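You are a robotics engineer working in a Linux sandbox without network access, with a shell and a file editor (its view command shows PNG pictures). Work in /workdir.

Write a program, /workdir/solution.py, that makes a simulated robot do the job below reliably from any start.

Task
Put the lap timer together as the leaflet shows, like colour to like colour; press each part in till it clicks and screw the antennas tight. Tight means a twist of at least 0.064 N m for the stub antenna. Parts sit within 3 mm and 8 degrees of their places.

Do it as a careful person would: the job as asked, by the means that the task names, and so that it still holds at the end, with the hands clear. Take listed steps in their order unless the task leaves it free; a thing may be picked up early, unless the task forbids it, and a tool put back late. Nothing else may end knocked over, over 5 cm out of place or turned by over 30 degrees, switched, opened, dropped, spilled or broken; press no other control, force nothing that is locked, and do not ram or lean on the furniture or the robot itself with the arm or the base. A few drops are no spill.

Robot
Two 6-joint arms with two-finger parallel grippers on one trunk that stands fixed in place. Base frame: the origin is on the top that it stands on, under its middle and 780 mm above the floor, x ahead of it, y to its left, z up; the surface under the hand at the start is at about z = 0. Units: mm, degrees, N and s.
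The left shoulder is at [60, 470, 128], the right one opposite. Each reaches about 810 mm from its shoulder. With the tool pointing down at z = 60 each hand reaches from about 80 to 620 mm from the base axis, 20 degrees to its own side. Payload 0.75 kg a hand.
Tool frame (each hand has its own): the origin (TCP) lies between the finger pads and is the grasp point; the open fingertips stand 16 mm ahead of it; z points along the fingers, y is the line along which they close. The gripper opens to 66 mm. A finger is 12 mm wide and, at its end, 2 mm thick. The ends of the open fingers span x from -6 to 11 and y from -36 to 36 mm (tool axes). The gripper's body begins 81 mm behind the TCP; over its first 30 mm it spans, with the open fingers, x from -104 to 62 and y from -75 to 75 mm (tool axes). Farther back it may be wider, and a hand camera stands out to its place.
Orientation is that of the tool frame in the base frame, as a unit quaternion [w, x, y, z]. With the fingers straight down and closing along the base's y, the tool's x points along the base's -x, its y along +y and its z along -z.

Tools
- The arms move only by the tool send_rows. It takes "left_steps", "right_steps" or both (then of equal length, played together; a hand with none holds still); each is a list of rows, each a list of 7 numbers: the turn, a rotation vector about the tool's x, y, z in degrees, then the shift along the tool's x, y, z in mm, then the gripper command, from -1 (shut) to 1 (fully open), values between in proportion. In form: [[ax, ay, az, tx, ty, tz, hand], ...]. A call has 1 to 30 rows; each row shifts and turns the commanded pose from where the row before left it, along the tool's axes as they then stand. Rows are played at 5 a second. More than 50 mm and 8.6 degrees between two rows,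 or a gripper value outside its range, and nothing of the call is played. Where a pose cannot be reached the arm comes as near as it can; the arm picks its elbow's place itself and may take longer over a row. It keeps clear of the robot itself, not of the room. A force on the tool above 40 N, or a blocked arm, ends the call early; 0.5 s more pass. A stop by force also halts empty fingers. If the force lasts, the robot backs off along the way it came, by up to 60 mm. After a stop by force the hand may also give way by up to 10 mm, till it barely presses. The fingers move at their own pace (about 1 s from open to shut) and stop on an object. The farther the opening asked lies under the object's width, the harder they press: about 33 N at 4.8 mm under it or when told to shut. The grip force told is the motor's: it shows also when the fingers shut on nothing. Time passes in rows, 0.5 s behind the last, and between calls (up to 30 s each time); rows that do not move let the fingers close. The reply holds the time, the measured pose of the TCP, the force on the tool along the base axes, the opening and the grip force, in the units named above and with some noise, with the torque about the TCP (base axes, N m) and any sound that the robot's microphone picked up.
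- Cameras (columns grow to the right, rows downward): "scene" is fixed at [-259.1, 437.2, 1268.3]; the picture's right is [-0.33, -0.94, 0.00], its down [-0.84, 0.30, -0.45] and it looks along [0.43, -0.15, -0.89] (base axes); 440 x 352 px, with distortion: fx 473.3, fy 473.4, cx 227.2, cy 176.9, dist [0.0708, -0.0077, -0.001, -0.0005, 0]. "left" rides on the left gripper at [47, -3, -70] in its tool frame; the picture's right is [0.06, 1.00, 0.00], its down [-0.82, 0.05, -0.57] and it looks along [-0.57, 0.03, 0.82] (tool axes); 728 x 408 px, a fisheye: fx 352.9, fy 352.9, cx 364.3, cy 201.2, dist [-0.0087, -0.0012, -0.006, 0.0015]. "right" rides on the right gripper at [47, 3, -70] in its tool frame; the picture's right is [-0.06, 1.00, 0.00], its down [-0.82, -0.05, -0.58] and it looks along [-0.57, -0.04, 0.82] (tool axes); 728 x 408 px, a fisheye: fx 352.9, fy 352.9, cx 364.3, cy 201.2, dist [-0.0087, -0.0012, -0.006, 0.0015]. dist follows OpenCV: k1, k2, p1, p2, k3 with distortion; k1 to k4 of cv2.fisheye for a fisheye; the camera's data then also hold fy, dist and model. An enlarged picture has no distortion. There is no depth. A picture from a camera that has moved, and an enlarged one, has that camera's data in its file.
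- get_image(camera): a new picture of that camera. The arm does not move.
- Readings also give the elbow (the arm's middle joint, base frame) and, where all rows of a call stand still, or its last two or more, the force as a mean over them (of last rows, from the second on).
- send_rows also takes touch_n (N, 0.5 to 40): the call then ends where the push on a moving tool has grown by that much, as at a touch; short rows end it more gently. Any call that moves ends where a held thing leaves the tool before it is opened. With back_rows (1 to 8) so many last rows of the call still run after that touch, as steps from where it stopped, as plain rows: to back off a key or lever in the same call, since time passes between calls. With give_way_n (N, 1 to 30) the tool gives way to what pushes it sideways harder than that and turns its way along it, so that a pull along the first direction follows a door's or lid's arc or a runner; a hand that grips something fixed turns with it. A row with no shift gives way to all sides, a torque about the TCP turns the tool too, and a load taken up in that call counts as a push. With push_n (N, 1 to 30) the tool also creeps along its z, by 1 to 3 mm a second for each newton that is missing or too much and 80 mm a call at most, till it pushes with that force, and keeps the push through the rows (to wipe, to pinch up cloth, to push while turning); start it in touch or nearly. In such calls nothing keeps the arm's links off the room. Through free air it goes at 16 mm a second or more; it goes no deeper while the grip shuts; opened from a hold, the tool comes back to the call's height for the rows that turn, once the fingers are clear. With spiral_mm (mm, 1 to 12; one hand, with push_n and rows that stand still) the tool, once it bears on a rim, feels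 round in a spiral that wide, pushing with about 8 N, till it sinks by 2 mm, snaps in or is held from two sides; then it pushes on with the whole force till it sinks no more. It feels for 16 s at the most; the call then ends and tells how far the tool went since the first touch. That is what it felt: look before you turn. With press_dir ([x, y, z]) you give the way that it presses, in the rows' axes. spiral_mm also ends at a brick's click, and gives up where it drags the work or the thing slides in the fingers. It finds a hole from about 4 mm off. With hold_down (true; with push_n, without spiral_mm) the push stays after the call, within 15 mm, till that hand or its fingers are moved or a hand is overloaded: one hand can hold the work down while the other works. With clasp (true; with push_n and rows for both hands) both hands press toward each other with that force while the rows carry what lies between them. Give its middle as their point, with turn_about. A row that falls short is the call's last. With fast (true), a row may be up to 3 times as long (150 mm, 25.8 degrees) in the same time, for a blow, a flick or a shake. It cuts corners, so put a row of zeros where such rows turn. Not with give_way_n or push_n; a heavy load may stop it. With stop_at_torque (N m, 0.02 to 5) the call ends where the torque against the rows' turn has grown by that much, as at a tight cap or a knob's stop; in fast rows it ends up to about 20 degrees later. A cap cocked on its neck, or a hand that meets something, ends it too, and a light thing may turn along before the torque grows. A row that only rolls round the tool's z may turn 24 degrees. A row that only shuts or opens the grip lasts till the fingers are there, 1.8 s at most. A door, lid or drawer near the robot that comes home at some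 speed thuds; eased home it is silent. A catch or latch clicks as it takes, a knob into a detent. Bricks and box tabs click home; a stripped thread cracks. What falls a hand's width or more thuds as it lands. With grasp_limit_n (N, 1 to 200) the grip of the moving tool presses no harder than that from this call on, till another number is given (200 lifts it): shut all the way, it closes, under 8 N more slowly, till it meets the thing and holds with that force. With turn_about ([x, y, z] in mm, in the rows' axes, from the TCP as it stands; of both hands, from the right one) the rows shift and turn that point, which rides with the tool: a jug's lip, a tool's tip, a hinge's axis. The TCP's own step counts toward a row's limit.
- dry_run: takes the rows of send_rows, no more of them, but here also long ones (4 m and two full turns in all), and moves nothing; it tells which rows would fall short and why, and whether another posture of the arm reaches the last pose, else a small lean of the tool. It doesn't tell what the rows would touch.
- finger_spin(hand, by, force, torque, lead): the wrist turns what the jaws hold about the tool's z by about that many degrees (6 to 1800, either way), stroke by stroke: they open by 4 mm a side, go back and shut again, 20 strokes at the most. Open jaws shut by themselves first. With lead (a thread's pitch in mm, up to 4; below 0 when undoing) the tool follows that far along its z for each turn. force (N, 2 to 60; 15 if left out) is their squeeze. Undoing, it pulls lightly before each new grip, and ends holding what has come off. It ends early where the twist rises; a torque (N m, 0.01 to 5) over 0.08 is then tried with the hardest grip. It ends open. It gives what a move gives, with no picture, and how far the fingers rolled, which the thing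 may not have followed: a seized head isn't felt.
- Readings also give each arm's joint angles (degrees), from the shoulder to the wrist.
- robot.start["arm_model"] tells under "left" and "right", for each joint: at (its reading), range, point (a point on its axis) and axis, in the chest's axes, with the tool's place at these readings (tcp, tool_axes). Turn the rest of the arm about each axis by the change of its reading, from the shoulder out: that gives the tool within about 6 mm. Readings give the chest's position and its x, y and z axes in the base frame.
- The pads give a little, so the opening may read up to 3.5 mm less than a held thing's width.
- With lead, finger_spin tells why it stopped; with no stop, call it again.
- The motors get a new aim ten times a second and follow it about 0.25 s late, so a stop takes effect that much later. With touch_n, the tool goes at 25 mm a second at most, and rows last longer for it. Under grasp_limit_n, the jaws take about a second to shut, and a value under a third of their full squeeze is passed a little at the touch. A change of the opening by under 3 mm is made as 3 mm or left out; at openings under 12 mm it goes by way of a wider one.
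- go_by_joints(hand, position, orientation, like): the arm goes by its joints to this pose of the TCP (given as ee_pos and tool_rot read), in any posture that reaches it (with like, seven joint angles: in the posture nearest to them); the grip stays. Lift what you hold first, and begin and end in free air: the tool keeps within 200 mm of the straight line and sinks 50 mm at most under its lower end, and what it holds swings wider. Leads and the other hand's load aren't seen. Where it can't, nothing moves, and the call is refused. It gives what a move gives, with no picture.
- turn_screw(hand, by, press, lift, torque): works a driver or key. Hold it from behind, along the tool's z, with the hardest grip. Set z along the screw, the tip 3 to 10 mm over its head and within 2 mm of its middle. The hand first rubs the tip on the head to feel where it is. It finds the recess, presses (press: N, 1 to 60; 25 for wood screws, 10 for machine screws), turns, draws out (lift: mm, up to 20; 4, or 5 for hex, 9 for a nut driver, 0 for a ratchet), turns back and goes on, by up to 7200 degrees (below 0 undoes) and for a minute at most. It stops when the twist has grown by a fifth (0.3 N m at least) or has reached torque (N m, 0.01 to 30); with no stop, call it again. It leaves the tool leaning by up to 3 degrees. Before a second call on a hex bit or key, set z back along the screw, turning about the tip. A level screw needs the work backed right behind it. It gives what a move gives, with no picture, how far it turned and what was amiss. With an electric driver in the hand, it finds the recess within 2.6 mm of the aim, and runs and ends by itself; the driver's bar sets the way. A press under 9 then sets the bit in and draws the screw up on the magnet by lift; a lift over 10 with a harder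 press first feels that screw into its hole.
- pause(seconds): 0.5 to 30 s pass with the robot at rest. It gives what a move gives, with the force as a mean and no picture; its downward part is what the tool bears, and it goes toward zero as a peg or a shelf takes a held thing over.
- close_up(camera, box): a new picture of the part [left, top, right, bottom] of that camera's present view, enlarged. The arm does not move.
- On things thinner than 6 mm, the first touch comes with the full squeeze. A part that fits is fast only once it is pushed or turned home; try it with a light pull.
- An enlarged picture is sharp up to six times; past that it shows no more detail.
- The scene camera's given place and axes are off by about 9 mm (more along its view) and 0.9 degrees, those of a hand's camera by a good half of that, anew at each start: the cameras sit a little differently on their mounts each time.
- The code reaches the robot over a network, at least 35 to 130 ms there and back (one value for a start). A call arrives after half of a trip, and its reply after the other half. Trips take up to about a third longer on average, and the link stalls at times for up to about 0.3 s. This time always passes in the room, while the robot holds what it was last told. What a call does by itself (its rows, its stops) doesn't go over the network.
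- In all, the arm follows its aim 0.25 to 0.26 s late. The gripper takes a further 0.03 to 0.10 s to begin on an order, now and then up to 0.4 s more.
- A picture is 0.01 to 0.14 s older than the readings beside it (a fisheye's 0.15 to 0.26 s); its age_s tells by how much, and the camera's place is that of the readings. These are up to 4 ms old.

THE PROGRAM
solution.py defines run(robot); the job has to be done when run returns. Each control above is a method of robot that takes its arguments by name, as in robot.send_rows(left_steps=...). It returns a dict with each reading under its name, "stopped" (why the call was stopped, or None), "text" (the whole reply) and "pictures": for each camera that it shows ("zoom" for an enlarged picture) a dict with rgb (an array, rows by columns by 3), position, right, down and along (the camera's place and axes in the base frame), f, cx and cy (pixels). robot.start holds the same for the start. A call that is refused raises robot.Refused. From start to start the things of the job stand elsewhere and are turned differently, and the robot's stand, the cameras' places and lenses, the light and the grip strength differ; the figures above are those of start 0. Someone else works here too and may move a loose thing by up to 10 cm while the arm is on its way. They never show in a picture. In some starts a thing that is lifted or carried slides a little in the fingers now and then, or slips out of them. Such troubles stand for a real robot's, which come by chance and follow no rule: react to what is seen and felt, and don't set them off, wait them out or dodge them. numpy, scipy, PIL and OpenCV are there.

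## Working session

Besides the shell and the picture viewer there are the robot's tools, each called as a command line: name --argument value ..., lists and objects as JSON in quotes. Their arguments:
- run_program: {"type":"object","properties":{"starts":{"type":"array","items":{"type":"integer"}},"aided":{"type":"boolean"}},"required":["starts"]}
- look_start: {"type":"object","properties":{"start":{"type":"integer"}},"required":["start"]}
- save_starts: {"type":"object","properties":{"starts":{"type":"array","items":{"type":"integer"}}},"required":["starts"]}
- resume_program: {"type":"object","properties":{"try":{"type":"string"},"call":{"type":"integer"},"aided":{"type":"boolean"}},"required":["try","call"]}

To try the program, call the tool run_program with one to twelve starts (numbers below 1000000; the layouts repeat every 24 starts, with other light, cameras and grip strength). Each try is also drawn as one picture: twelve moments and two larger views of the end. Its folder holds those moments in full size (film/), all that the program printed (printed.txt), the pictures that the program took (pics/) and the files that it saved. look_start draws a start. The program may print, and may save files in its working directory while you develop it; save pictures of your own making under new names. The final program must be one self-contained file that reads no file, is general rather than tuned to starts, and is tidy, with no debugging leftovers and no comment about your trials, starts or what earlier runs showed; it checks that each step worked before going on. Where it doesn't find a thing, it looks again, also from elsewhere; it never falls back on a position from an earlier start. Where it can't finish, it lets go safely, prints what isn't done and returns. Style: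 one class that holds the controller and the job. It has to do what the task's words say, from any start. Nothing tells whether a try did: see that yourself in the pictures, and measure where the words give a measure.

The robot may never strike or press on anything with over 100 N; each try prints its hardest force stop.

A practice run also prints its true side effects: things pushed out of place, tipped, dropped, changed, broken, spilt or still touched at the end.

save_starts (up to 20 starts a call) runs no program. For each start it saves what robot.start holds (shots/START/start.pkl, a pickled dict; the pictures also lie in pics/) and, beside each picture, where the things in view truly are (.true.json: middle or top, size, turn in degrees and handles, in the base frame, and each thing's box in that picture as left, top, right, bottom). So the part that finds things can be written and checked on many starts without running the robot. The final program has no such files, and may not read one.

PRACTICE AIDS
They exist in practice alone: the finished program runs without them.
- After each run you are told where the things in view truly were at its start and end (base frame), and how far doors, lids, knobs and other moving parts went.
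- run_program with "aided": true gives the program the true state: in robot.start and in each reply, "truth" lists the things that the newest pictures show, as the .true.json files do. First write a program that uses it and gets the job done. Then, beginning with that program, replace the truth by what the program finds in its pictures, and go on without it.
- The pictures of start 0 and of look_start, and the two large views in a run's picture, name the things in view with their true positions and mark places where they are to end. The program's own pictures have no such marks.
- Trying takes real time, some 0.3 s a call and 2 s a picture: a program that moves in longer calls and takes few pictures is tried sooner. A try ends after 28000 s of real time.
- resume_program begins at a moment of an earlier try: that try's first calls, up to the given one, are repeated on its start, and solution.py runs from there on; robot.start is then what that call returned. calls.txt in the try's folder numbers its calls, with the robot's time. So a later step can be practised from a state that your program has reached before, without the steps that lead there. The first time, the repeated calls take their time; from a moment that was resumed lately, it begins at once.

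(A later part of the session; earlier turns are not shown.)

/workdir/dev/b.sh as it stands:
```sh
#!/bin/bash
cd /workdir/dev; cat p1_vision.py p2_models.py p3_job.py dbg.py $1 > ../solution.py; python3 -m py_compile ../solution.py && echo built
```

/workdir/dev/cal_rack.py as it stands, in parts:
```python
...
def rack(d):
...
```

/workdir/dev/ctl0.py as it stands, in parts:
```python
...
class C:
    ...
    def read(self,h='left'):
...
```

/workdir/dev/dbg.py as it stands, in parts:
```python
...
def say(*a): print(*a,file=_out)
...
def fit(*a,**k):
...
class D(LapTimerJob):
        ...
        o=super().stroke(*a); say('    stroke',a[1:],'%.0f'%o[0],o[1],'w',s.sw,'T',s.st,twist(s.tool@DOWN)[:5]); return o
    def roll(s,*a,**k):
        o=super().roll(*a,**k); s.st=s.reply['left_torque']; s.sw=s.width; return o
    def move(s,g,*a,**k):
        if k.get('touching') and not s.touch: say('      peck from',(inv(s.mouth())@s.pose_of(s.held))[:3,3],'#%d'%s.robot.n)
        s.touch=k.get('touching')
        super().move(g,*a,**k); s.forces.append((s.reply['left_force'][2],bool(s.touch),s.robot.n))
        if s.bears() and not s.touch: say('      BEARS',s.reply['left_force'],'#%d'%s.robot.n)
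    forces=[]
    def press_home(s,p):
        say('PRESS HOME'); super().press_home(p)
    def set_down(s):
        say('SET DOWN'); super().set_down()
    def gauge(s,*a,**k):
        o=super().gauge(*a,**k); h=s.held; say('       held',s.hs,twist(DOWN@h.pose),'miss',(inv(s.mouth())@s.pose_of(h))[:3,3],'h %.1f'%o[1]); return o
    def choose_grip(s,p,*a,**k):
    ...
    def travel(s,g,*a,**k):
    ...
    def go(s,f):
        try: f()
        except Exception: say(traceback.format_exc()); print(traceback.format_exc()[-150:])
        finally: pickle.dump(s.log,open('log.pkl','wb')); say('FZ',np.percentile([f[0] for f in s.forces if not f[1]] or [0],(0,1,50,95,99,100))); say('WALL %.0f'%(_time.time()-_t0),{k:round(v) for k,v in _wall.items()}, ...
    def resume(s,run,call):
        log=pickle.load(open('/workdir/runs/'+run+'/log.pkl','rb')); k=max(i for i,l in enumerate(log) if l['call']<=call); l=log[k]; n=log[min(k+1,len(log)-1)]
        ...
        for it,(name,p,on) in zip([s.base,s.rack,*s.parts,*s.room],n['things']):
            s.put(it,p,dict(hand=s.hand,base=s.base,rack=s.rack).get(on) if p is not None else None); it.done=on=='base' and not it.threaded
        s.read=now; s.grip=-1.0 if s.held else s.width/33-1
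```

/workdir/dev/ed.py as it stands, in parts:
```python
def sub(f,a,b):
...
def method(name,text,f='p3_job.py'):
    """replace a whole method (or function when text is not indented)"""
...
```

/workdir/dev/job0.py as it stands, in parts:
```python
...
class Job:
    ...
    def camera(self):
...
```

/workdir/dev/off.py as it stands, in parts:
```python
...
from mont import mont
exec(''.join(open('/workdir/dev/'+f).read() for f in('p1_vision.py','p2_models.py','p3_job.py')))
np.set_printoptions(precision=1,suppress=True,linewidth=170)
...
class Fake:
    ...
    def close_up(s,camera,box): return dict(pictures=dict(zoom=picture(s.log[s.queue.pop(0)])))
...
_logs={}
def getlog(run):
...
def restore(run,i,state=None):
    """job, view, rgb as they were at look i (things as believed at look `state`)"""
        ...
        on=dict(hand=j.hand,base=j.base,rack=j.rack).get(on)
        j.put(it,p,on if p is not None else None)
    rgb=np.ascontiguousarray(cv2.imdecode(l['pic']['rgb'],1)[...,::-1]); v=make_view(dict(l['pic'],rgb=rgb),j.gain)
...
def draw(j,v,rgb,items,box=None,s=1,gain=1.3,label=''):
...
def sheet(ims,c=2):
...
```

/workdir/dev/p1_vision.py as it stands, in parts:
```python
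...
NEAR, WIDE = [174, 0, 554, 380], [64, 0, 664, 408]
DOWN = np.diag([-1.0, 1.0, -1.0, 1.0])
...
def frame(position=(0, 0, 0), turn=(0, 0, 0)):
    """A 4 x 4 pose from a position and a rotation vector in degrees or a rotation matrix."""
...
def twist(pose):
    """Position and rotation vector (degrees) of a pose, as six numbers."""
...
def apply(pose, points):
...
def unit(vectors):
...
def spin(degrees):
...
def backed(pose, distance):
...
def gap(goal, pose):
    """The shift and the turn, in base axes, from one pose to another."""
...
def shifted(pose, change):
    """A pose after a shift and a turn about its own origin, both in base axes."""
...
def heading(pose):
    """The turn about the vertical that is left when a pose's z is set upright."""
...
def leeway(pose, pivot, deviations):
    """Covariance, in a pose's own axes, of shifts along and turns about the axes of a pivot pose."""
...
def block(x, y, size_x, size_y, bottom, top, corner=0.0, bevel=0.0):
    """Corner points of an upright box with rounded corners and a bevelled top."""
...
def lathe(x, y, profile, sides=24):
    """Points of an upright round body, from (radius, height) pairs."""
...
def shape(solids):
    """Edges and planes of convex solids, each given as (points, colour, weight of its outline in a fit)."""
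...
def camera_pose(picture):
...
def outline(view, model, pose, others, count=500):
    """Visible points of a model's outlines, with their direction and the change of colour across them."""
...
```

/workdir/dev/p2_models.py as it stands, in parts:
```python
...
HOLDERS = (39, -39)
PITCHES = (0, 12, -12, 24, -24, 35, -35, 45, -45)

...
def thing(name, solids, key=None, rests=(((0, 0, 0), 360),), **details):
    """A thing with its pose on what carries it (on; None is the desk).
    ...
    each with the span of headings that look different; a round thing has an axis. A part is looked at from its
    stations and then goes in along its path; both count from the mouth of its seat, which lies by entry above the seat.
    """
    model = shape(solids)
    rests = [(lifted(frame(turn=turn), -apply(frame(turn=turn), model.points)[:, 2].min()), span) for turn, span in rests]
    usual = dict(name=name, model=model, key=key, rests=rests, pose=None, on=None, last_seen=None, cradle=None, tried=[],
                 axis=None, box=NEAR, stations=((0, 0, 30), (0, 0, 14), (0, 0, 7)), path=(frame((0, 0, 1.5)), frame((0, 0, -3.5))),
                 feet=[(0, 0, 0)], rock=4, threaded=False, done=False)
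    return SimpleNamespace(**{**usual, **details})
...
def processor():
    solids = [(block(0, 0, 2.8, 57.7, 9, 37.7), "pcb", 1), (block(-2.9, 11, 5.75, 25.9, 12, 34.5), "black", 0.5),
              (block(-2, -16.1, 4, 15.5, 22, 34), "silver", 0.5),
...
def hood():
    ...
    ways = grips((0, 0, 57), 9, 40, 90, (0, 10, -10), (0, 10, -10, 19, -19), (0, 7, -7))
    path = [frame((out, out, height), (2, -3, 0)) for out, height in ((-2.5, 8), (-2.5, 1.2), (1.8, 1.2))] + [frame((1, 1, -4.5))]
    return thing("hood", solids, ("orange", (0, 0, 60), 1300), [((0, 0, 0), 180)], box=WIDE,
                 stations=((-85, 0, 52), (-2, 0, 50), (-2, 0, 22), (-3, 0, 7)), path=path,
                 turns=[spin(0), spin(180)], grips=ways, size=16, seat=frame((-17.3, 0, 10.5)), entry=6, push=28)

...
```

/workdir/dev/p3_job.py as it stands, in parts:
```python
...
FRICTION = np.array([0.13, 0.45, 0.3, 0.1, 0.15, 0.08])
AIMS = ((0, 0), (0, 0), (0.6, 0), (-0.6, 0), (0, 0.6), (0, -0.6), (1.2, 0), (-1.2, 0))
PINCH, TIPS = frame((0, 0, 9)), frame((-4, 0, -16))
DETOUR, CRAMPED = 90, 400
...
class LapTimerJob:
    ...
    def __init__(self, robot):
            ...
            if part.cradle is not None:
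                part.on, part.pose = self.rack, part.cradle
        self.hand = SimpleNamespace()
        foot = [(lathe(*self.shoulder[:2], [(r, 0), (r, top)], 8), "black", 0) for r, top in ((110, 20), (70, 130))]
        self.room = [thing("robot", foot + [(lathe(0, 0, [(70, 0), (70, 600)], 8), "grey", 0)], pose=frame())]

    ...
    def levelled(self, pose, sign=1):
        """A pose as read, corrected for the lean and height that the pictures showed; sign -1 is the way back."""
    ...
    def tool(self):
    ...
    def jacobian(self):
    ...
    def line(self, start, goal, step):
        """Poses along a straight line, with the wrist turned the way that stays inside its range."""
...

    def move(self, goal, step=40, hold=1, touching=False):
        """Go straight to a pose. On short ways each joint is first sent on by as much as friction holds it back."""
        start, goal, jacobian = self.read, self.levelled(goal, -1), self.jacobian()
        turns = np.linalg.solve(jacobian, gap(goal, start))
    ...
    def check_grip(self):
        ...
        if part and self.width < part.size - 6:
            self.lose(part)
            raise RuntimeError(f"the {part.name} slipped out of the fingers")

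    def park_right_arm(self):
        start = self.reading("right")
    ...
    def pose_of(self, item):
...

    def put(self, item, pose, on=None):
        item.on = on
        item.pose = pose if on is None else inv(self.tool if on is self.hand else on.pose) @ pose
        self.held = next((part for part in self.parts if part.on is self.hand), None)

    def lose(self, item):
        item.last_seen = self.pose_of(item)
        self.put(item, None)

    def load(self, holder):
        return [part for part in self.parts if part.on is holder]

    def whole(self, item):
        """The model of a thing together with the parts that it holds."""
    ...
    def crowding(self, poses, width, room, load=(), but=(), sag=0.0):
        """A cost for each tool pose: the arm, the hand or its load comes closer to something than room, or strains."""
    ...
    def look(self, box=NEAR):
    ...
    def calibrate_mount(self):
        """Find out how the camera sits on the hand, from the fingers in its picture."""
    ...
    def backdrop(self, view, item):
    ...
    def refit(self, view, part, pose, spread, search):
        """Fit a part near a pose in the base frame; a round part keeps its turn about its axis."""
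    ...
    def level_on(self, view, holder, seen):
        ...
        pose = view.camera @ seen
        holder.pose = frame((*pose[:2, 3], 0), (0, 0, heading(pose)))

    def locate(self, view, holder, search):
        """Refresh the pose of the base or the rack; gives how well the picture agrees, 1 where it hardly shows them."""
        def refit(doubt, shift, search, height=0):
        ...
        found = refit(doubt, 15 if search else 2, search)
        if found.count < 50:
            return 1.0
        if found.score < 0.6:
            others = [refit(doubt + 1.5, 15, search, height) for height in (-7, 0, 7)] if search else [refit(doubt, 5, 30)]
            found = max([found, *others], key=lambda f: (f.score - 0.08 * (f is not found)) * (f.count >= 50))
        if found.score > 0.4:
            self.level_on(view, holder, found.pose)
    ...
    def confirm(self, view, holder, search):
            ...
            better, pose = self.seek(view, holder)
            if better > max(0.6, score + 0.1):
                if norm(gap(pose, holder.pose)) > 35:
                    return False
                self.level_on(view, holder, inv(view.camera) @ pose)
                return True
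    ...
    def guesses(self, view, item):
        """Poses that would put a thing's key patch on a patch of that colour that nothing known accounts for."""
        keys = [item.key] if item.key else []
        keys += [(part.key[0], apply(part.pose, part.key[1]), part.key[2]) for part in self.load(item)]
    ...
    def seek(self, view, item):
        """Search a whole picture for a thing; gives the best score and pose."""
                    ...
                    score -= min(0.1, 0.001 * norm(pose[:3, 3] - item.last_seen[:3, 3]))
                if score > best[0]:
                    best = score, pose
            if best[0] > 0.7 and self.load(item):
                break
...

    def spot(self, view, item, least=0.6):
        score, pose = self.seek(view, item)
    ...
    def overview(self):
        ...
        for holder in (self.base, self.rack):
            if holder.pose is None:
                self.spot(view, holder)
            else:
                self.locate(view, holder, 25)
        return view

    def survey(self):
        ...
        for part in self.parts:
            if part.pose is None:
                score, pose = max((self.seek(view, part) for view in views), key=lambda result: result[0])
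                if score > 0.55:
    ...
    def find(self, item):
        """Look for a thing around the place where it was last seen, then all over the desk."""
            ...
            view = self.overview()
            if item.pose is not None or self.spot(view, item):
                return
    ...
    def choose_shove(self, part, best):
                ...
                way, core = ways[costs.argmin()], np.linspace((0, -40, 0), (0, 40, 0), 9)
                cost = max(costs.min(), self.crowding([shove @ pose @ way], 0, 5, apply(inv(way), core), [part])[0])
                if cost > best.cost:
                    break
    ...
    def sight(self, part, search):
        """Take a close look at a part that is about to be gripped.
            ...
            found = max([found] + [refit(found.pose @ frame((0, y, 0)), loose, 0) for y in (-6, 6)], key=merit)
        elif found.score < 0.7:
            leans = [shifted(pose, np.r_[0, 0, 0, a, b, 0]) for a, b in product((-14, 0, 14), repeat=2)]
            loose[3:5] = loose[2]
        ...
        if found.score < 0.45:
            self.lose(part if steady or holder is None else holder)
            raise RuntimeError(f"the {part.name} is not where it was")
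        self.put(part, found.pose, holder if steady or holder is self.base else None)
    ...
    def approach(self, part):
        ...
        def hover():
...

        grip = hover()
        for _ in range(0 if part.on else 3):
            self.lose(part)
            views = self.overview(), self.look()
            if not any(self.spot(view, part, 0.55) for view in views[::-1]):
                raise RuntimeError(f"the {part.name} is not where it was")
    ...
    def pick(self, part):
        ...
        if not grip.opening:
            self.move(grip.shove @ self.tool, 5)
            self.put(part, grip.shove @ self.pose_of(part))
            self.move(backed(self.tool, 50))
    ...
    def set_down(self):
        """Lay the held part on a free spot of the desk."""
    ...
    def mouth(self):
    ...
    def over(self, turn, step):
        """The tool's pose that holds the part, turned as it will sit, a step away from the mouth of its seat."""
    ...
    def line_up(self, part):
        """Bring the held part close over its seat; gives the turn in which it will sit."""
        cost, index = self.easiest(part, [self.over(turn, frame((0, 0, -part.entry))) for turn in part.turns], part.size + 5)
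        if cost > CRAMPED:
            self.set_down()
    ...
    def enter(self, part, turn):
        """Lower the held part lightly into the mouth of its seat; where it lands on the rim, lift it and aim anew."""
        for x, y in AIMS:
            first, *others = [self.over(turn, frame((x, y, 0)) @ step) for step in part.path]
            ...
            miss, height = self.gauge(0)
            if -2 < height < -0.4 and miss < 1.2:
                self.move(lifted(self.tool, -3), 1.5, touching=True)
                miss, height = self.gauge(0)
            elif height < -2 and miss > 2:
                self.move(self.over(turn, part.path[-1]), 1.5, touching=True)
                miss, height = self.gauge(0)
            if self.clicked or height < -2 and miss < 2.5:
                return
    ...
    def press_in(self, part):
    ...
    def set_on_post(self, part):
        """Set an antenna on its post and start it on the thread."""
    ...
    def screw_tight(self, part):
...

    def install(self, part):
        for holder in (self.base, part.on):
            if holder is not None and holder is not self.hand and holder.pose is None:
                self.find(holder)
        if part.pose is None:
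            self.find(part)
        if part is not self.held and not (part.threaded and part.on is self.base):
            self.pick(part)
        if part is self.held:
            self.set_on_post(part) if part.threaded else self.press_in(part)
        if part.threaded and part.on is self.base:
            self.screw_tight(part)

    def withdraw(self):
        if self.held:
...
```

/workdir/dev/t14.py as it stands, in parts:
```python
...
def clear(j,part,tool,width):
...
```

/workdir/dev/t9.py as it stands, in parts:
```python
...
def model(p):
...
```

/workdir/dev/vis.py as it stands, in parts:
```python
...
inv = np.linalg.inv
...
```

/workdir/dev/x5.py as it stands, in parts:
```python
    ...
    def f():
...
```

View /workdir/v/a.png

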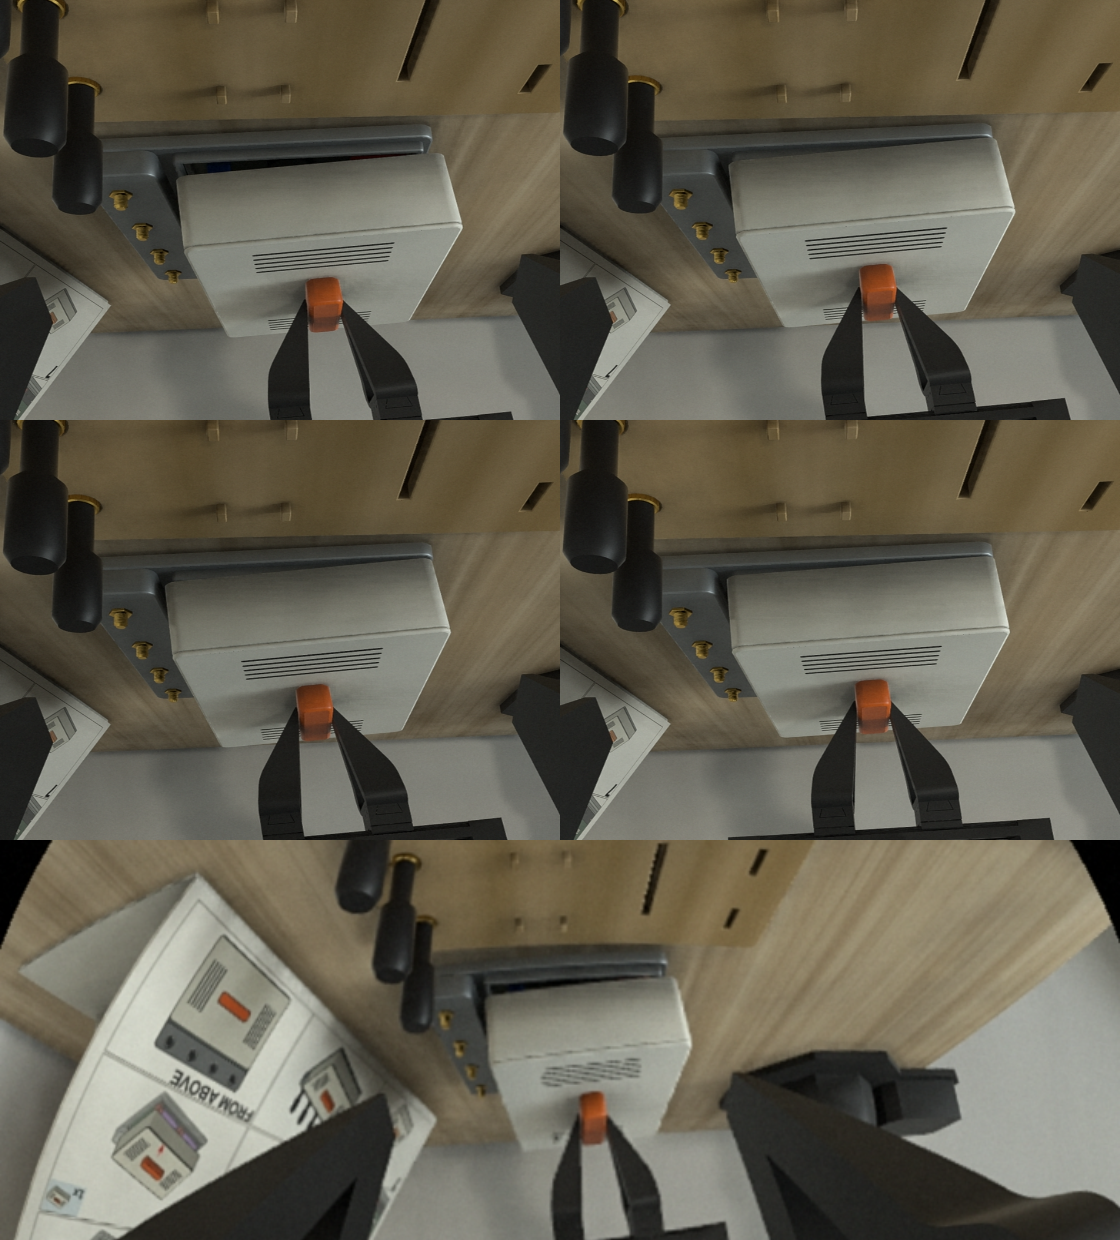

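```bash
cd /workdir/dev; cat > t.py <<'E'
from off import *
ims=[]
for run,i in (('56',114),('56',121),('40',98),('35',117),('35',120)):
    j,v,rgb=restore('037_start'+run,i); j.room[0].model.weights[:]=1
    ims.append(draw(j,v,rgb,[t for t in (j.base,j.hood,j.room[0]) if t.pose is not None],s=0.5,label=run+' '+str(i)))
im=cv2.imread('/workdir/runs/037_start56/film/07_%s'%[f for f in __import__('os').listdir('/workdir/runs/037_start56/film') if f.startswith('07')][0][3:]); print(im.shape)
ims.append(cv2.resize(im,(364,int(364*im.shape[0]/im.shape[1]))))
sheet(ims,3)
E
python3 t.py; ls ../runs/037_start56/film
```

```text
(400, 640, 3)
00_0s.png
01_53s.png
02_74s.png
03_112s.png
04_159s.png
05_223s.png
06_278s.png
07_384s.png
08_549s.png
09_718s.png
10_802s.png
11_933s.png
```

View /workdir/v/a.png

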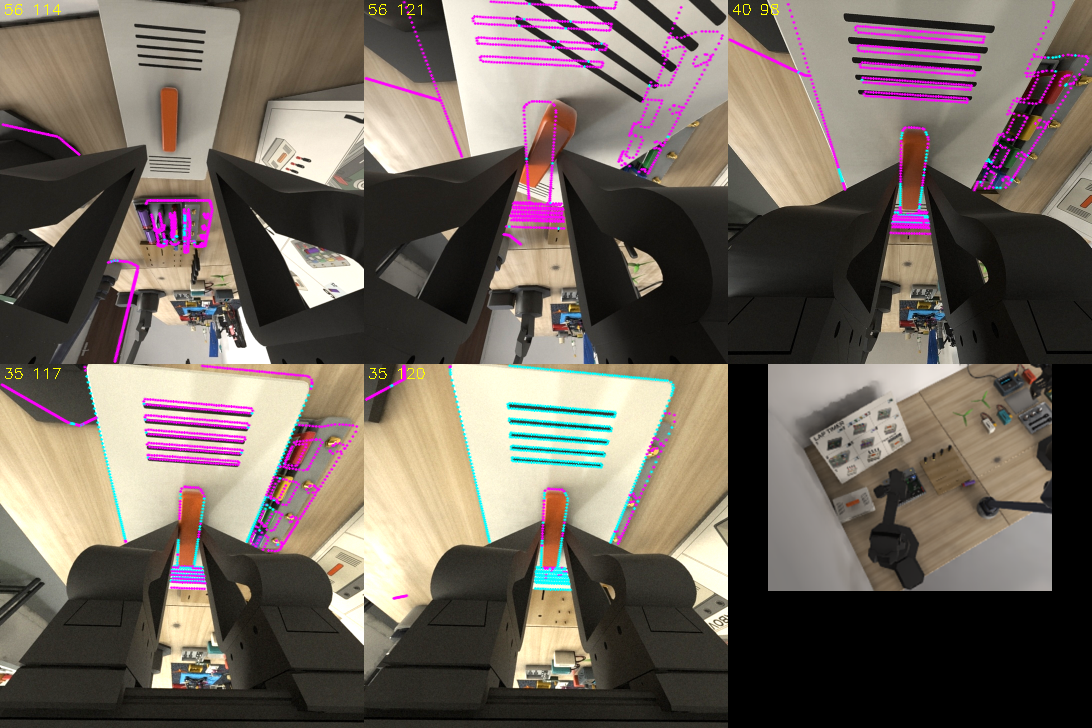

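```bash
cd /workdir/dev; cat > x5.py <<'E'
def run(robot):
    j=D(robot)
    def f():
        j.park_right_arm()
        for k,p in enumerate([frame((330,330,200),(0,35,0))@spin(180)@DOWN, frame((260,250,170),(25,15,0))@spin(130)@DOWN]):
            j.move(p,hold=3)
            if k==0: j.calibrate_mount()
            j.look(WIDE)
        p=robot.close_up(camera='scene',box=[60,200,220,352])['pictures']['zoom']; pickle.dump(dict(p),open('scene.pkl','wb'))
    j.go(f)
E
./b.sh x5.py
```

```text
built
```

run_program --starts '[0]'

```text
start 0: the program ran to its end; ended at 18 s after 8 calls; force stops 0; side effects: none; picture: runs/041_start0/film.png
truly, at the start (base frame, mm): red receiver card middle [207.0, 48.0, 24.0], turned -91.0 degrees; yellow receiver card middle [209.0, 140.0, 24.0], turned -91.0 degrees; green receiver card middle [206.0, 2.0, 24.0], turned -91.0 degrees; blue receiver card middle [208.0, 94.0, 24.0], turned -91.0 degrees; processor card middle [254.0, 112.0, 24.0], turned -91.0 degrees; round beeper middle [148.0, -3.0, 11.0], turned 21.0 degrees; purple cell middle [345.0, 155.0, 22.0], turned 111.0 degrees; purple cell middle [166.0, 174.0, 9.0], turned -117.0 degrees; timer hood middle [314.0, 584.0, 32.0], turned 0.0 degrees; stub antenna middle [369.0, 137.0, 39.0], turned -91.0 degrees; stub antenna middle [368.0, 91.0, 39.0], turned -91.0 degrees; stub antenna middle [367.0, 45.0, 39.0], turned -91.0 degrees; stub antenna middle [366.0, -1.0, 39.0], turned -91.0 degrees; timer parts rack middle [286.0, 69.0, 10.0], turned -91.0 degrees; timer base middle [297.0, 290.0, 18.0], turned -90.0 degrees; flight battery middle [367.0, -250.0, 19.0], turned -90.0 degrees
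truly, at the end (base frame, mm): red receiver card middle [207.0, 48.0, 24.0], turned -91.0 degrees; yellow receiver card middle [209.0, 140.0, 24.0], turned -91.0 degrees; green receiver card middle [206.0, 2.0, 24.0], turned -91.0 degrees; blue receiver card middle [208.0, 94.0, 24.0], turned -91.0 degrees; processor card middle [254.0, 112.0, 24.0], turned -91.0 degrees; round beeper middle [148.0, -3.0, 11.0], turned 21.0 degrees; purple cell middle [345.0, 155.0, 22.0], turned 111.0 degrees; purple cell middle [166.0, 174.0, 9.0], turned -117.0 degrees; timer hood middle [314.0, 584.0, 32.0], turned 0.0 degrees; stub antenna middle [369.0, 137.0, 39.0], turned -91.0 degrees; stub antenna middle [368.0, 91.0, 39.0], turned -91.0 degrees; stub antenna middle [367.0, 45.0, 39.0], turned -91.0 degrees; stub antenna middle [366.0, -1.0, 39.0], turned -91.0 degrees; timer base middle [297.0, 290.0, 18.0], turned -90.0 degrees; timer parts rack middle [286.0, 69.0, 10.0], turned -91.0 degrees; spare motor middle [311.0, -453.0, 20.0], turned -35.0 degrees
```

```bash
cd /workdir/dev; cat > t.py <<'E'
from off import *
ims=[]
def rings(im,cam,f,c):
    for r,z,col in ((110,0,(0,0,255)),(110,60,(0,255,0)),(110,120,(255,255,0))):
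        p=apply(inv(cam),lathe(60,470,[(r,z)],72)); q=p[:,:2]/p[:,2:]*f+c
        for u,d in zip(q,p[:,2]):
            if d>10 and abs(u).max()<2000: cv2.circle(im,(int(u[0]),int(u[1])),2,col,-1)
for i in (1,2):
    j,v,rgb=restore('041_start0',i); im=cv2.convertScaleAbs(rgb[...,::-1],alpha=2.2); rings(im,v.camera,v.f,v.centre); ims.append(cv2.resize(im,None,fx=.75,fy=.75))
p=pickle.load(open('/workdir/runs/041_start0/scene.pkl','rb')); im=cv2.convertScaleAbs(p['rgb'][...,::-1],alpha=2); rings(im,camera_pose(p),p['f'],np.array([p['cx'],p['cy']])); ims.append(im)
sheet(ims,2)
E
python3 t.py
```

```text
(no output)
```

View /workdir/v/a.png

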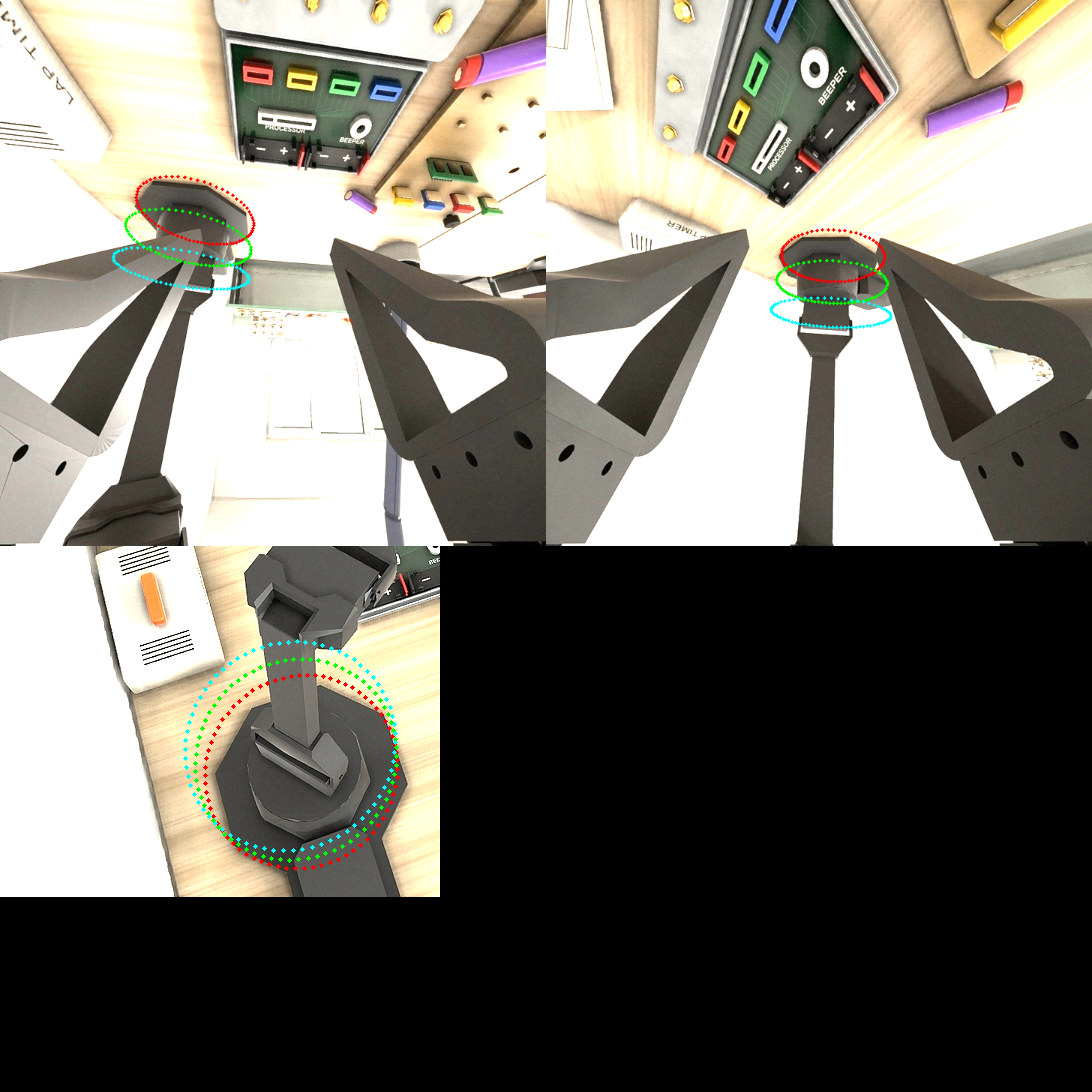

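```bash
cd /workdir/dev; for f in p1_vision p2_models p3_job; do cp $f.py old/${f}_037.py; done; cat ed.py; cat > t.py <<'E'
from off import *
# span at the reach limit; low-count base fits under the hood
j,v,rgb=restore('037_start37',91); print(j.links, norm(j.read[:3,3]-j.links[2]*j.read[:3,2]-j.shoulder), j.reply['left_joint angles'])
j,v,rgb=restore('037_start29',69); print(norm(j.read[:3,3]-j.links[2]*j.read[:3,2]-j.shoulder), j.reply['left_joint angles'])
import re
for run in sorted(glob.glob('/workdir/runs/03[3467]_*/log.pkl')):
    run=run.split('/')[-2]; log=getlog(run)
    I=[i for i,l in enumerate(log) if any(n=='hood' and o=='hand' for n,p,o in l['things'])]
    if len(I)<5 or 'hold' not in log[0]: continue
    out=[]
    for i in I[3:5]:
        j,v,rgb=restore(run,i)
        if j.base.pose is None: continue
        h=j.base; spread=leeway(h.pose,frame(j.tool[:3,3]),0.6*np.array([0,0,2,1,1,0]))+leeway(h.pose,h.pose,(3,3,.1,.05,.05,0.7))
        f=fit(v,j.whole(h),inv(v.camera)@h.pose,spread,j.backdrop(v,h),20)
        out.append('%.2f/%d %s'%(f.score,f.count,twist(inv(h.pose)@v.camera@f.pose)[[0,1,2,5]]))
    print(run,out,'final',(inv(j.mouth())@j.pose_of(j.held))[:3,3] if j.base.pose is not None else None)
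    _logs.clear()
E
python3 t.py
```

```text
def sub(f,a,b):
    s=open(f).read(); assert s.count(a)==1,(a,s.count(a)); open(f,'w').write(s.replace(a,b))
def method(name,text,f='p3_job.py'):
    """replace a whole method (or function when text is not indented)"""
    import re
    s=open(f).read(); ind='    ' if text.startswith('    ') or not text else ''
    m=re.search(r'^'+ind+r'def '+name+r'\(.*?(?=\n\n+'+ind+r'[^ \n]|\n\n\n|\Z)',s,re.S|re.M); assert m,name
    open(f,'w').write(s[:m.start()]+text.rstrip('\n')+s[m.end():] if text else s[:m.start()]+s[m.end()+2:])
[305.9 300.  199.7] 603.6115242216252 [62.8, 59.2, 0.0, 20.0, -14.7, 96.7, -29.4]
595.1106029218356 [38.2, 55.0, 0.0, 32.2, 24.4, 91.5, -64.2]
033_start31 ['0.66/50 [ 0.8 -1.1  0.1 -0. ]', '0.75/48 [ 1.3 -0.7  0.2 -0.1]'] final [ 1.   0.2 -4.3]Traceback (most recent call last):
  File "/workdir/dev/t.py", line 18, in <module>
    _logs.clear()
    ^^^^^
NameError: name '_logs' is not defined. Did you mean: 'blobs'?
```

```bash
cd /workdir/dev; sed -i 's/    _logs.clear()/    __import__("off")._logs.clear()/' t.py; python3 t.py | tail -n +3; grep -c . /dev/null; python3 - <<'E'
import pickle
s=pickle.load(open('/workdir/shots/0/start.pkl','rb')); print(s['arm_model']['left']['range'])
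E
```

```text
033_start31 ['0.66/50 [ 0.8 -1.1  0.1 -0. ]', '0.75/48 [ 1.3 -0.7  0.2 -0.1]'] final [ 1.   0.2 -4.3]
033_start36 ['0.40/59 [ 3.4 -4.2  0.4 -0.2]', '0.56/65 [ 0.3 -3.  -0.1  0.1]'] final [-3.4 -3.5 -3.2]
033_start46 ['0.62/67 [ 4.8 -0.9  0.3 -0.2]', '0.63/56 [ 1.  -0.  -0.3  0.1]'] final [ 3.7 -4.6 -0.2]
034_start25 ['0.60/51 [-0.8  2.6 -0.1  0.2]', '0.69/53 [-1.2  2.5 -0.1  0. ]'] final [ 0.1 -2.4 -4.4]
034_start26 ['0.69/51 [ 0.4 -1.1 -0.2 -0.2]', '0.63/55 [-0.1 -0.2 -0.1 -0.1]'] final [ 1.   0.3 -4.3]
034_start27 ['0.28/48 [-0.2 -0.2 -0.   0.1]', '0.61/58 [-1.2 -1.4 -0.4  0.1]'] final [ 0.  -1.7 -5.1]
034_start38 ['0.58/54 [ 0.7 -0.3 -0.3  0. ]', '0.56/58 [ 0.5  0.1 -0.2 -0.1]'] final [ 0.5 -0.1 -3.2]
036_start25 ['0.66/51 [-2.1  3.3 -0.3  0.2]', '0.66/58 [-0.3  0.7  0.1  0. ]'] final [ 0.2 -4.2 -1.8]
036_start28 ['0.61/53 [ 1.1 -0.3  0.   0.2]', '0.58/59 [ 0.8 -0.1 -0.1  0.2]'] final [ 1.2  1.4 -5.1]
036_start30 ['0.72/45 [ 1.9 -2.8  0.1 -0.2]', '0.68/51 [ 2.3 -2.  -0.  -0.2]'] final [ 0.3 -2.8 -1.5]
036_start32 ['0.45/45 [-1.8  0.1 -0.2  0.4]', '0.46/49 [-2.4  0.  -0.4  0.3]'] final [-0.1 -1.8 -1.5]
036_start34 ['0.65/52 [ 0.4 -1.9 -0.1  0. ]', '0.77/57 [ 0.1 -0.3  0.1 -0. ]'] final [ 0.7  0.2 -4. ]
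036_start40 ['0.11/44 [-1.5  0.  -0.2 -0. ]', '0.57/54 [-4.3 -2.6 -0.7  0.1]'] final [-2.9 -3.  -3.9]
036_start43 ['0.37/51 [1.  0.8 0.2 0.2]', '0.61/55 [ 0.4 -0.2  0.1  0.2]'] final [-0.6 -2.7 -1.9]
037_start29 ['0.55/39 [-0.5 -0.4 -0.1  0.1]', '0.45/41 [-2.2 -3.1 -0.3 -0.3]'] final [-0.3 -3.3 -3.4]
037_start33 ['0.06/53 [ 0.6  0.   0.1 -0. ]', '0.10/43 [ 0.6 -0.1  0.1  0. ]'] final [ 3.8 -0.   1.7]
037_start35 ['0.56/54 [ 0.8 -4.7  0.  -0.3]'] final None
037_start37 ['0.66/52 [ 0.3 -0.3 -0.1 -0. ]', '0.65/52 [ 0.1 -0.1 -0.1 -0. ]'] final [-1.7 -4.8  1.3]
037_start40 ['0.25/51 [-1.5  1.1 -0.2 -0. ]'] final None
037_start42 ['0.62/52 [ 1.3 -3.5  0.1 -0.2]', '0.60/53 [-0.1  0.3 -0.2  0. ]'] final [ 0.6  0.3 -3.5]
037_start56 [] final None
037_start57 ['0.59/63 [3.7 4.7 0.2 0.2]', '0.62/56 [ 0.7  0.2 -0.2  0.1]'] final [ 1.3  0.5 -4.5]
037_start68 ['0.68/54 [ 0.1  0.5 -0.2  0.1]', '0.73/63 [ 0.   0.3 -0.1  0. ]'] final [ 0.5  0.8 -4.5]
037_start70 ['0.53/59 [ 3.  -0.8  0.2 -0. ]', '0.73/52 [ 0.2 -0.2  0.   0.1]'] final [ 1.2  0.4 -2. ]
0
[[-175.0, 175.0], [-104.0, 70.0], [0.0, 0.0], [2.0, 178.0], [-175.0, 175.0], [-105.0, 126.0], [-175.0, 175.0]]
```

```bash
cd /workdir/dev; cat > t.py <<'E'
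from off import *
j,v,rgb=restore('037_start29',107); part=j.held; turn=min(part.turns,key=lambda t:norm(gap(j.over(t,frame()),j.tool)[3:]))
for st in ((-3,0,7),(-5,0,22),(-5,0,8),(-9,0,8),(-9,0,14),(-12,0,8),(-85,0,52),(-85,-30,70),(-85,-30,52),(-70,-30,70),(-85,-45,60)):
    j.read=j.levelled(j.over(turn,frame(st)),-1); v.camera=j.tool@j.mount
    print(st,len(outline(v,j.whole(j.base),inv(v.camera)@j.base.pose,j.backdrop(v,j.base)).points))
E
python3 t.py
```

```text
(-3, 0, 7) 39
(-5, 0, 22) 0
(-5, 0, 8) 41
(-9, 0, 8) 53
(-9, 0, 14) 43
(-12, 0, 8) 51
(-85, 0, 52) 146
(-85, -30, 70) 109
(-85, -30, 52) 139
(-70, -30, 70) 83
(-85, -45, 60) 102
```

```bash
cd /workdir/dev; cat > t.py <<'E'
from ed import *
f='p2_models.py'
sub(f,'''    stations and then goes in along its path; both count from the mouth of its seat, which lies by entry above the seat.
''','''    stations and then goes in along its path, shifted by one of its aims; these count from the mouth of its seat,
    which lies by entry above the seat.
''')
sub(f,'''    usual = dict(name=name, model=model, key=key, rests=rests, pose=None, on=None, last_seen=None, cradle=None, tried=[],
                 axis=None, box=NEAR, stations=((0, 0, 30), (0, 0, 14), (0, 0, 7)), path=(frame((0, 0, 1.5)), frame((0, 0, -3.5))),
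                 feet=[(0, 0, 0)], rock=4, threaded=False, done=False)''',
'''    usual = dict(name=name, model=model, key=key, rests=rests, pose=None, on=None, missing=True, last_seen=None,
                 seen_close=None, cradle=None, tried=[], axis=None, box=NEAR, stations=((0, 0, 30), (0, 0, 14), (0, 0, 7)),
                 path=(frame((0, 0, 1.5)), frame((0, 0, -3.5))), aims=AIMS, slop=2.5, feet=[(0, 0, 0)], rock=4,
                 threaded=False, done=False)''')
sub(f,'''PITCHES = (''','''AIMS = ((0, 0), (0, 0), (0.7, 0), (-0.7, 0), (0, 0.7), (0, -0.7), (1, 1), (-1, -1), (1, -1), (-1, 1))
PITCHES = (''')
sub(f,'''(block(-2.9, 11, 5.75, 25.9, 12, 34.5), "black", 0.5)''','''(block(-2.9, 11, 5.75, 25.9, 12, 34.5), "black", 0.25)''')
sub(f,'''    path = [frame((out, out, height), (2, -3, 0)) for out, height in ((-2.5, 8), (-2.5, 1.2), (1.8, 1.2))] + [frame((1, 1, -4.5))]
''','''    path = [frame(spot, (2, -3, 0)) for spot in ((-6, -4.5, 8), (-6, -4.5, 0.7), (3.5, 3.5, 0.7))] + [frame((2.5, 2.5, -4.5))]
''')
sub(f,'''stations=((-85, 0, 52), (-2, 0, 50), (-2, 0, 22), (-3, 0, 7)), path=path,
''','''stations=((-85, -30, 56), (-5, 0, 52), (-5, 0, 8), (-8, 0, 8)), path=path, aims=((0, 0), (0, 2.5), (0, -2.5)), slop=7,
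''')
f='p3_job.py'
sub(f,'''AIMS = ((0, 0), (0, 0), (0.6, 0), (-0.6, 0), (0, 0.6), (0, -0.6), (1.2, 0), (-1.2, 0))
''','')
sub(f,'''                part.on, part.pose = self.rack, part.cradle
''','''                part.on, part.pose, part.missing = self.rack, part.cradle, False
''')
sub(f,'''        foot = [(lathe(*self.shoulder[:2], [(r, 0), (r, top)], 8), "black", 0) for r, top in ((110, 20), (70, 130))]
        self.room = [thing("robot", foot + [(lathe(0, 0, [(70, 0), (70, 600)], 8), "grey", 0)], pose=frame())]''',
'''        trunk = [block(*self.shoulder[:2], 220, 220, 0, 85, 40), lathe(*self.shoulder[:2], [(70, 0), (70, 160)], 8),
                 lathe(0, 0, [(70, 0), (70, 600)], 8)]
        self.room = [thing("robot", [(points, "black", 0) for points in trunk], pose=frame())]''')
sub(f,'''    def move(self, goal, step=40, hold=1, touching=False):
''','''    def within_reach(self, pose):
        """A pose or, where the arm is too short for it, the same place with the hand leant towards the shoulder."""
        upper, fore, hand = self.links
        for _ in range(40):
            reach = pose[:3, 3] - hand * pose[:3, 2] - self.shoulder
            if norm(reach) > upper + fore - 6:
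                pose = shifted(pose, np.r_[0, 0, 0, 0.5 * unit(np.cross(pose[:3, 2], reach))])
        return pose

    def move(self, goal, step=40, hold=1, touching=False):
''')
sub(f,'self.read, self.levelled(goal, -1), self.jacobian()','self.read, self.within_reach(self.levelled(goal, -1)), self.jacobian()')
method('put','''    def put(self, item, pose, on=None):
        item.on, item.missing = on, pose is None
        item.pose = pose if on is None else inv(self.tool if on is self.hand else on.pose) @ pose
        self.held = next((part for part in self.parts if part.on is self.hand), None)
''')
method('lose','''    def lose(self, item):
        """Mark a thing as missing. The base and the rack keep their poses, so that the hand still keeps clear of them."""
        item.last_seen, item.missing = self.pose_of(item), True
        if item is not self.base and item is not self.rack:
            self.put(item, None)
''')
sub(f,'''        holder.pose = frame((*pose[:2, 3], 0), (0, 0, heading(pose)))
''','''        self.put(holder, frame((*pose[:2, 3], 0), (0, 0, heading(pose))))
        if holder.seen_close is None or norm(pose[:2, 3] - self.tool[:2, 3]) < 130:
            holder.seen_close = holder.pose
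''')
sub(f,'''        if found.count < 50:
            return 1.0
''','''        if found.count < 30:
            return 1.0
''')
sub(f,'''* (f.count >= 50))
        if found.score > 0.4:''','''* (f.count >= 30))
        if found.count < 90 and found.score < 0.55:
            return 1.0
        if found.score > 0.4:''')
sub(f,'''            if better > max(0.6, score + 0.1):
                if norm(gap(pose, holder.pose)) > 35:
                    return False
''','''            if better > max(0.55, score + 0.1):
                if norm(gap(pose, holder.pose)) > 35:
                    return False
''')
sub(f,'''        """Poses that would put a thing's key patch on a patch of that colour that nothing known accounts for."""
''','''        """Lists of poses to try for a thing.

        They lie around its known pose or in the rack's free cradles, or put its key patch on a patch of that colour
        that nothing known accounts for.
        """
        if item.pose is not None:
            steps = range(-60, 61, 20)
            yield [item.pose @ frame((x, y, 0), (0, 0, yaw)) for x, y, yaw in product(steps, steps, range(-12, 13, 6))]
        elif item.cradle is not None and self.rack.pose is not None:
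            yield from ([self.rack.pose @ part.cradle] for part in self.parts if part.name == item.name and part.on is not self.rack)
''')
sub(f,'''                if score > best[0]:
                    best = score, pose
''','''                if score > best[0] and (item.pose is None or abs(heading(pose @ inv(item.pose))) < 30):
                    best = score, pose
''')
sub(f,'def spot(self, view, item, least=0.6):','def spot(self, view, item, least=0.55):')
sub(f,'self.spot(view, part, 0.55)','self.spot(view, part)')
sub(f,'''            if holder.pose is None:
                self.spot(view, holder)
            else:
                self.locate(view, holder, 25)
''','''            if holder.missing or self.locate(view, holder, 25) < 0.4:
                self.spot(view, holder)
''')
sub(f,'''            if part.pose is None:
                score, pose''','''            if part.missing:
                score, pose''')
sub(f,'if item.pose is not None or self.spot(view, item):','if not item.missing or self.spot(view, item):')
sub(f,'''                cost = max(costs.min(), self.crowding([shove @ pose @ way], 0, 5, apply(inv(way), core), [part])[0])
''','''                end = shove @ pose @ way
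                cost = max(costs.min(), self.crowding([end, backed(end, 40)], 0, 5, apply(inv(way), core), [part]).max())
''')
sub(f,'''        elif found.score < 0.7:
''','''        elif found.score < 0.55:
''')
sub(f,'''            self.lose(part if steady or holder is None else holder)
''','''            self.lose(part)
            if holder is not None and not steady:
                self.lose(holder)
''')
sub(f,'''            self.move(grip.shove @ self.tool, 5)
''','''            for pose in self.line(self.pose_of(part) @ grip.open, grip.shove @ self.pose_of(part) @ grip.open, 5)[1:]:
                self.move(pose)
''')
sub(f,'''        """Bring the held part close over its seat; gives the turn in which it will sit."""
''','''        """Bring the held part close over its seat; gives the turn in which it will sit."""
        self.base.pose = self.base.seen_close
''')
sub(f,'for x, y in AIMS:','for x, y in part.aims:')
sub(f,'if -2 < height < -0.4 and miss < 1.2:','if -2 < height < -0.4 and miss < part.slop / 2:')
sub(f,'elif height < -2 and miss > 2:','elif height < -2 and miss > 0.8 * part.slop:')
sub(f,'height < -2 and miss < 2.5:','height < -2 and miss < part.slop:')
method('install','''    def install(self, part):
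        if self.base.missing:
            if self.held is self.hood:
                self.set_down()
            self.find(self.base)
        if self.pose_of(part) is None:
            self.find(self.rack if part.on is self.rack else part)
        if part is not self.held and not (part.threaded and part.on is self.base):
            self.pick(part)
        if part is self.held:
            self.set_on_post(part) if part.threaded else self.press_in(part)
        if part.threaded and part.on is self.base:
            self.screw_tight(part)
''')
sub(f,'''        grip = hover()
        for _ in range(0 if part.on else 3):''','''        if part.on:
            part.on.pose = part.on.seen_close
        grip = hover()
        for _ in range(0 if part.on else 3):''')
sub('dbg.py','''        super().move(g,*a,**k); s.forces''','''        r0,q0,sl,J=s.read,s.reply['left_joint angles'],s.slack.copy(),s.jacobian(); s.sent=[]
        super().move(g,*a,**k); s.moves.append(dict(call=s.robot.n,r0=r0,r1=s.read,q0=q0,q1=s.reply['left_joint angles'],slack=sl,J=J,goal=s.within_reach(s.levelled(g,-1)),touch=bool(s.touch),F=s.reply['left_force'],held=s.held and s.held.name)); s.forces''')
sub('dbg.py','    forces=[]\n','''    forces=[]; moves=[]
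    def reach_round(s,p,g):
        try: super().reach_round(p,g)
        finally:
            if p.pose is not None: say('    reached',twist(inv(s.tool)@s.pose_of(p)@g)[:3])
''')
sub('dbg.py',"finally: pickle.dump(s.log,open('log.pkl','wb'));","finally: pickle.dump(s.log,open('log.pkl','wb')); pickle.dump(s.moves,open('moves.pkl','wb'));")
sub('dbg.py',"it.done=on=='base' and not it.threaded","it.done=on=='base' and not it.threaded; it.seen_close=p")
sub('off.py',"j.put(it,p,on if p is not None else None)","j.put(it,p,on if p is not None else None); it.seen_close=p")
E
python3 t.py; cat > t.py <<'E'
from off import *
for i,state in ((81,81),(83,83),(91,91),(98,98),(121,121),(122,121),(123,121),(124,121),(125,121),(126,121),(127,121)):
    j,v,rgb=restore('037_start37',i); j2,_,_=restore('037_start37',state)
    if state!=i:
        j.rack.pose=j2.rack.pose
        for a in j.antennas: a.on,a.pose=j.rack,a.cradle
    t=time.time(); s,p=j.seek(v,j.rack); print(i,'%.2f'%s,None if p is None else twist(p),'%.1f'%(time.time()-t))
for run,i in (('037_start53',41),('037_start61',44),('037_start29',47),('037_start40',39)):
    j,v,rgb=restore(run,i); P=j.parts[4]; j.sight(P,70) if 0 else None
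    j.locate(v,j.rack,70); pose=j.pose_of(P); f=j.refit(v,P,pose,leeway(pose,frame(apply(pose,P.key[1])),(1.5,1.5,1,.7,.7,2)),0); print(run,f.score,twist(inv(j.rack.pose)@f.pose))
for run,I in (('037_start53',(43,44,45,47)),('037_start61',(46,47,48))):
  for i in I:
    j,v,rgb=restore(run,i); j.locate(v,j.rack,25); s,p=j.seek(v,j.parts[4]); print(run,i,'%.2f'%s,twist(inv(j.rack.pose)@p))
E
python3 t.py
```

```text
81 0.25 [350.1 119.5   0.6  -0.9  -0.8  12. ] 6.8
83 0.45 [269.5 120.9   0.9   4.3   4.1   6.2] 8.7
91 0.30 [271.6 104.1  -0.3   0.5  -1.4   5.1] 4.4
98 0.26 [227.9 100.5  -1.7   0.5   1.6   5. ] 3.8
121 0.24 [268.4 138.    3.4  -2.    1.9  13.3] 9.0
122 0.49 [270.3 102.3   4.6   0.1  -1.3   5.4] 11.5
123 0.51 [268.7 101.6   5.9  -0.3  -0.6   5.3] 9.5
124 0.51 [268.  102.4   3.3  -0.5  -0.6   5.4] 12.7
125 0.72 [267.9 105.6   0.5   0.   -0.2   5.2] 5.3
126 0.48 [266.3 105.9   0.7   0.9  -0.8   5.6] 10.2
127 0.40 [268.3  99.7   3.6   0.7  -1.3   5.1] 9.3
037_start53 0.687895368831485 [-32.2  42.    4.9  -0.    0.2  -0.1]
037_start61 0.6877707909468291 [-32.1  42.    4.9  -0.1   0.2  -0.1]
037_start29 0.7479687031036897 [-32.1  42.    5.   -0.1   0.2  -0.2]
037_start40 0.7236789295686054 [-31.8  42.    4.7   0.   -0.   -0. ]
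037_start53 43 0.78 [-31.1  41.2   4.9   0.3  -0.1  -1. ]
037_start53 44 0.85 [-31.2  42.5   4.8   0.    0.   -0.2]
037_start53 45 0.80 [-33.9  39.8   5.1  -0.2   3.6  -0.6]
037_start53 47 0.72 [-33.8  41.    5.2  -0.6   2.5   0.2]
037_start61 46 0.64 [-30.5  41.8   6.2   0.3   1.2  -1.5]
037_start61 47 0.74 [-30.5  42.1   5.5   0.    0.4   0. ]
037_start61 48 0.78 [-32.7  39.8   5.6   0.2   3.2  -1.6]
```

```bash
cd /workdir/dev; cat > t.py <<'E'
from off import *
ims=[]
for i in (122,123,121):
    j,v,rgb=restore('037_start37',i); j2,_,_=restore('037_start37',121)
    j.rack.pose=frame((268.5,102.5,0),(0,0,5.3))
    for a in j.antennas: a.on,a.pose=j.rack,a.cradle
    print(j.locate(v,j.rack,70),twist(j.rack.pose)); ims.append(draw(j,v,rgb,[j.rack],s=0.75))
j,v,rgb=restore('037_start61',48); print(j.locate(v,j.rack,25)); ims.append(draw(j,v,rgb,[j.rack],s=0.75))
sheet(ims,2)
E
python3 t.py
```

```text
0.4552072405446692 [269.6 102.7   0.    0.    0.    5.4]
0.5053275519253012 [266.6 102.1   0.    0.    0.    5.3]
0.3065304641557368 [268.5 102.5   0.    0.    0.    5.3]
0.5597067857656293
```

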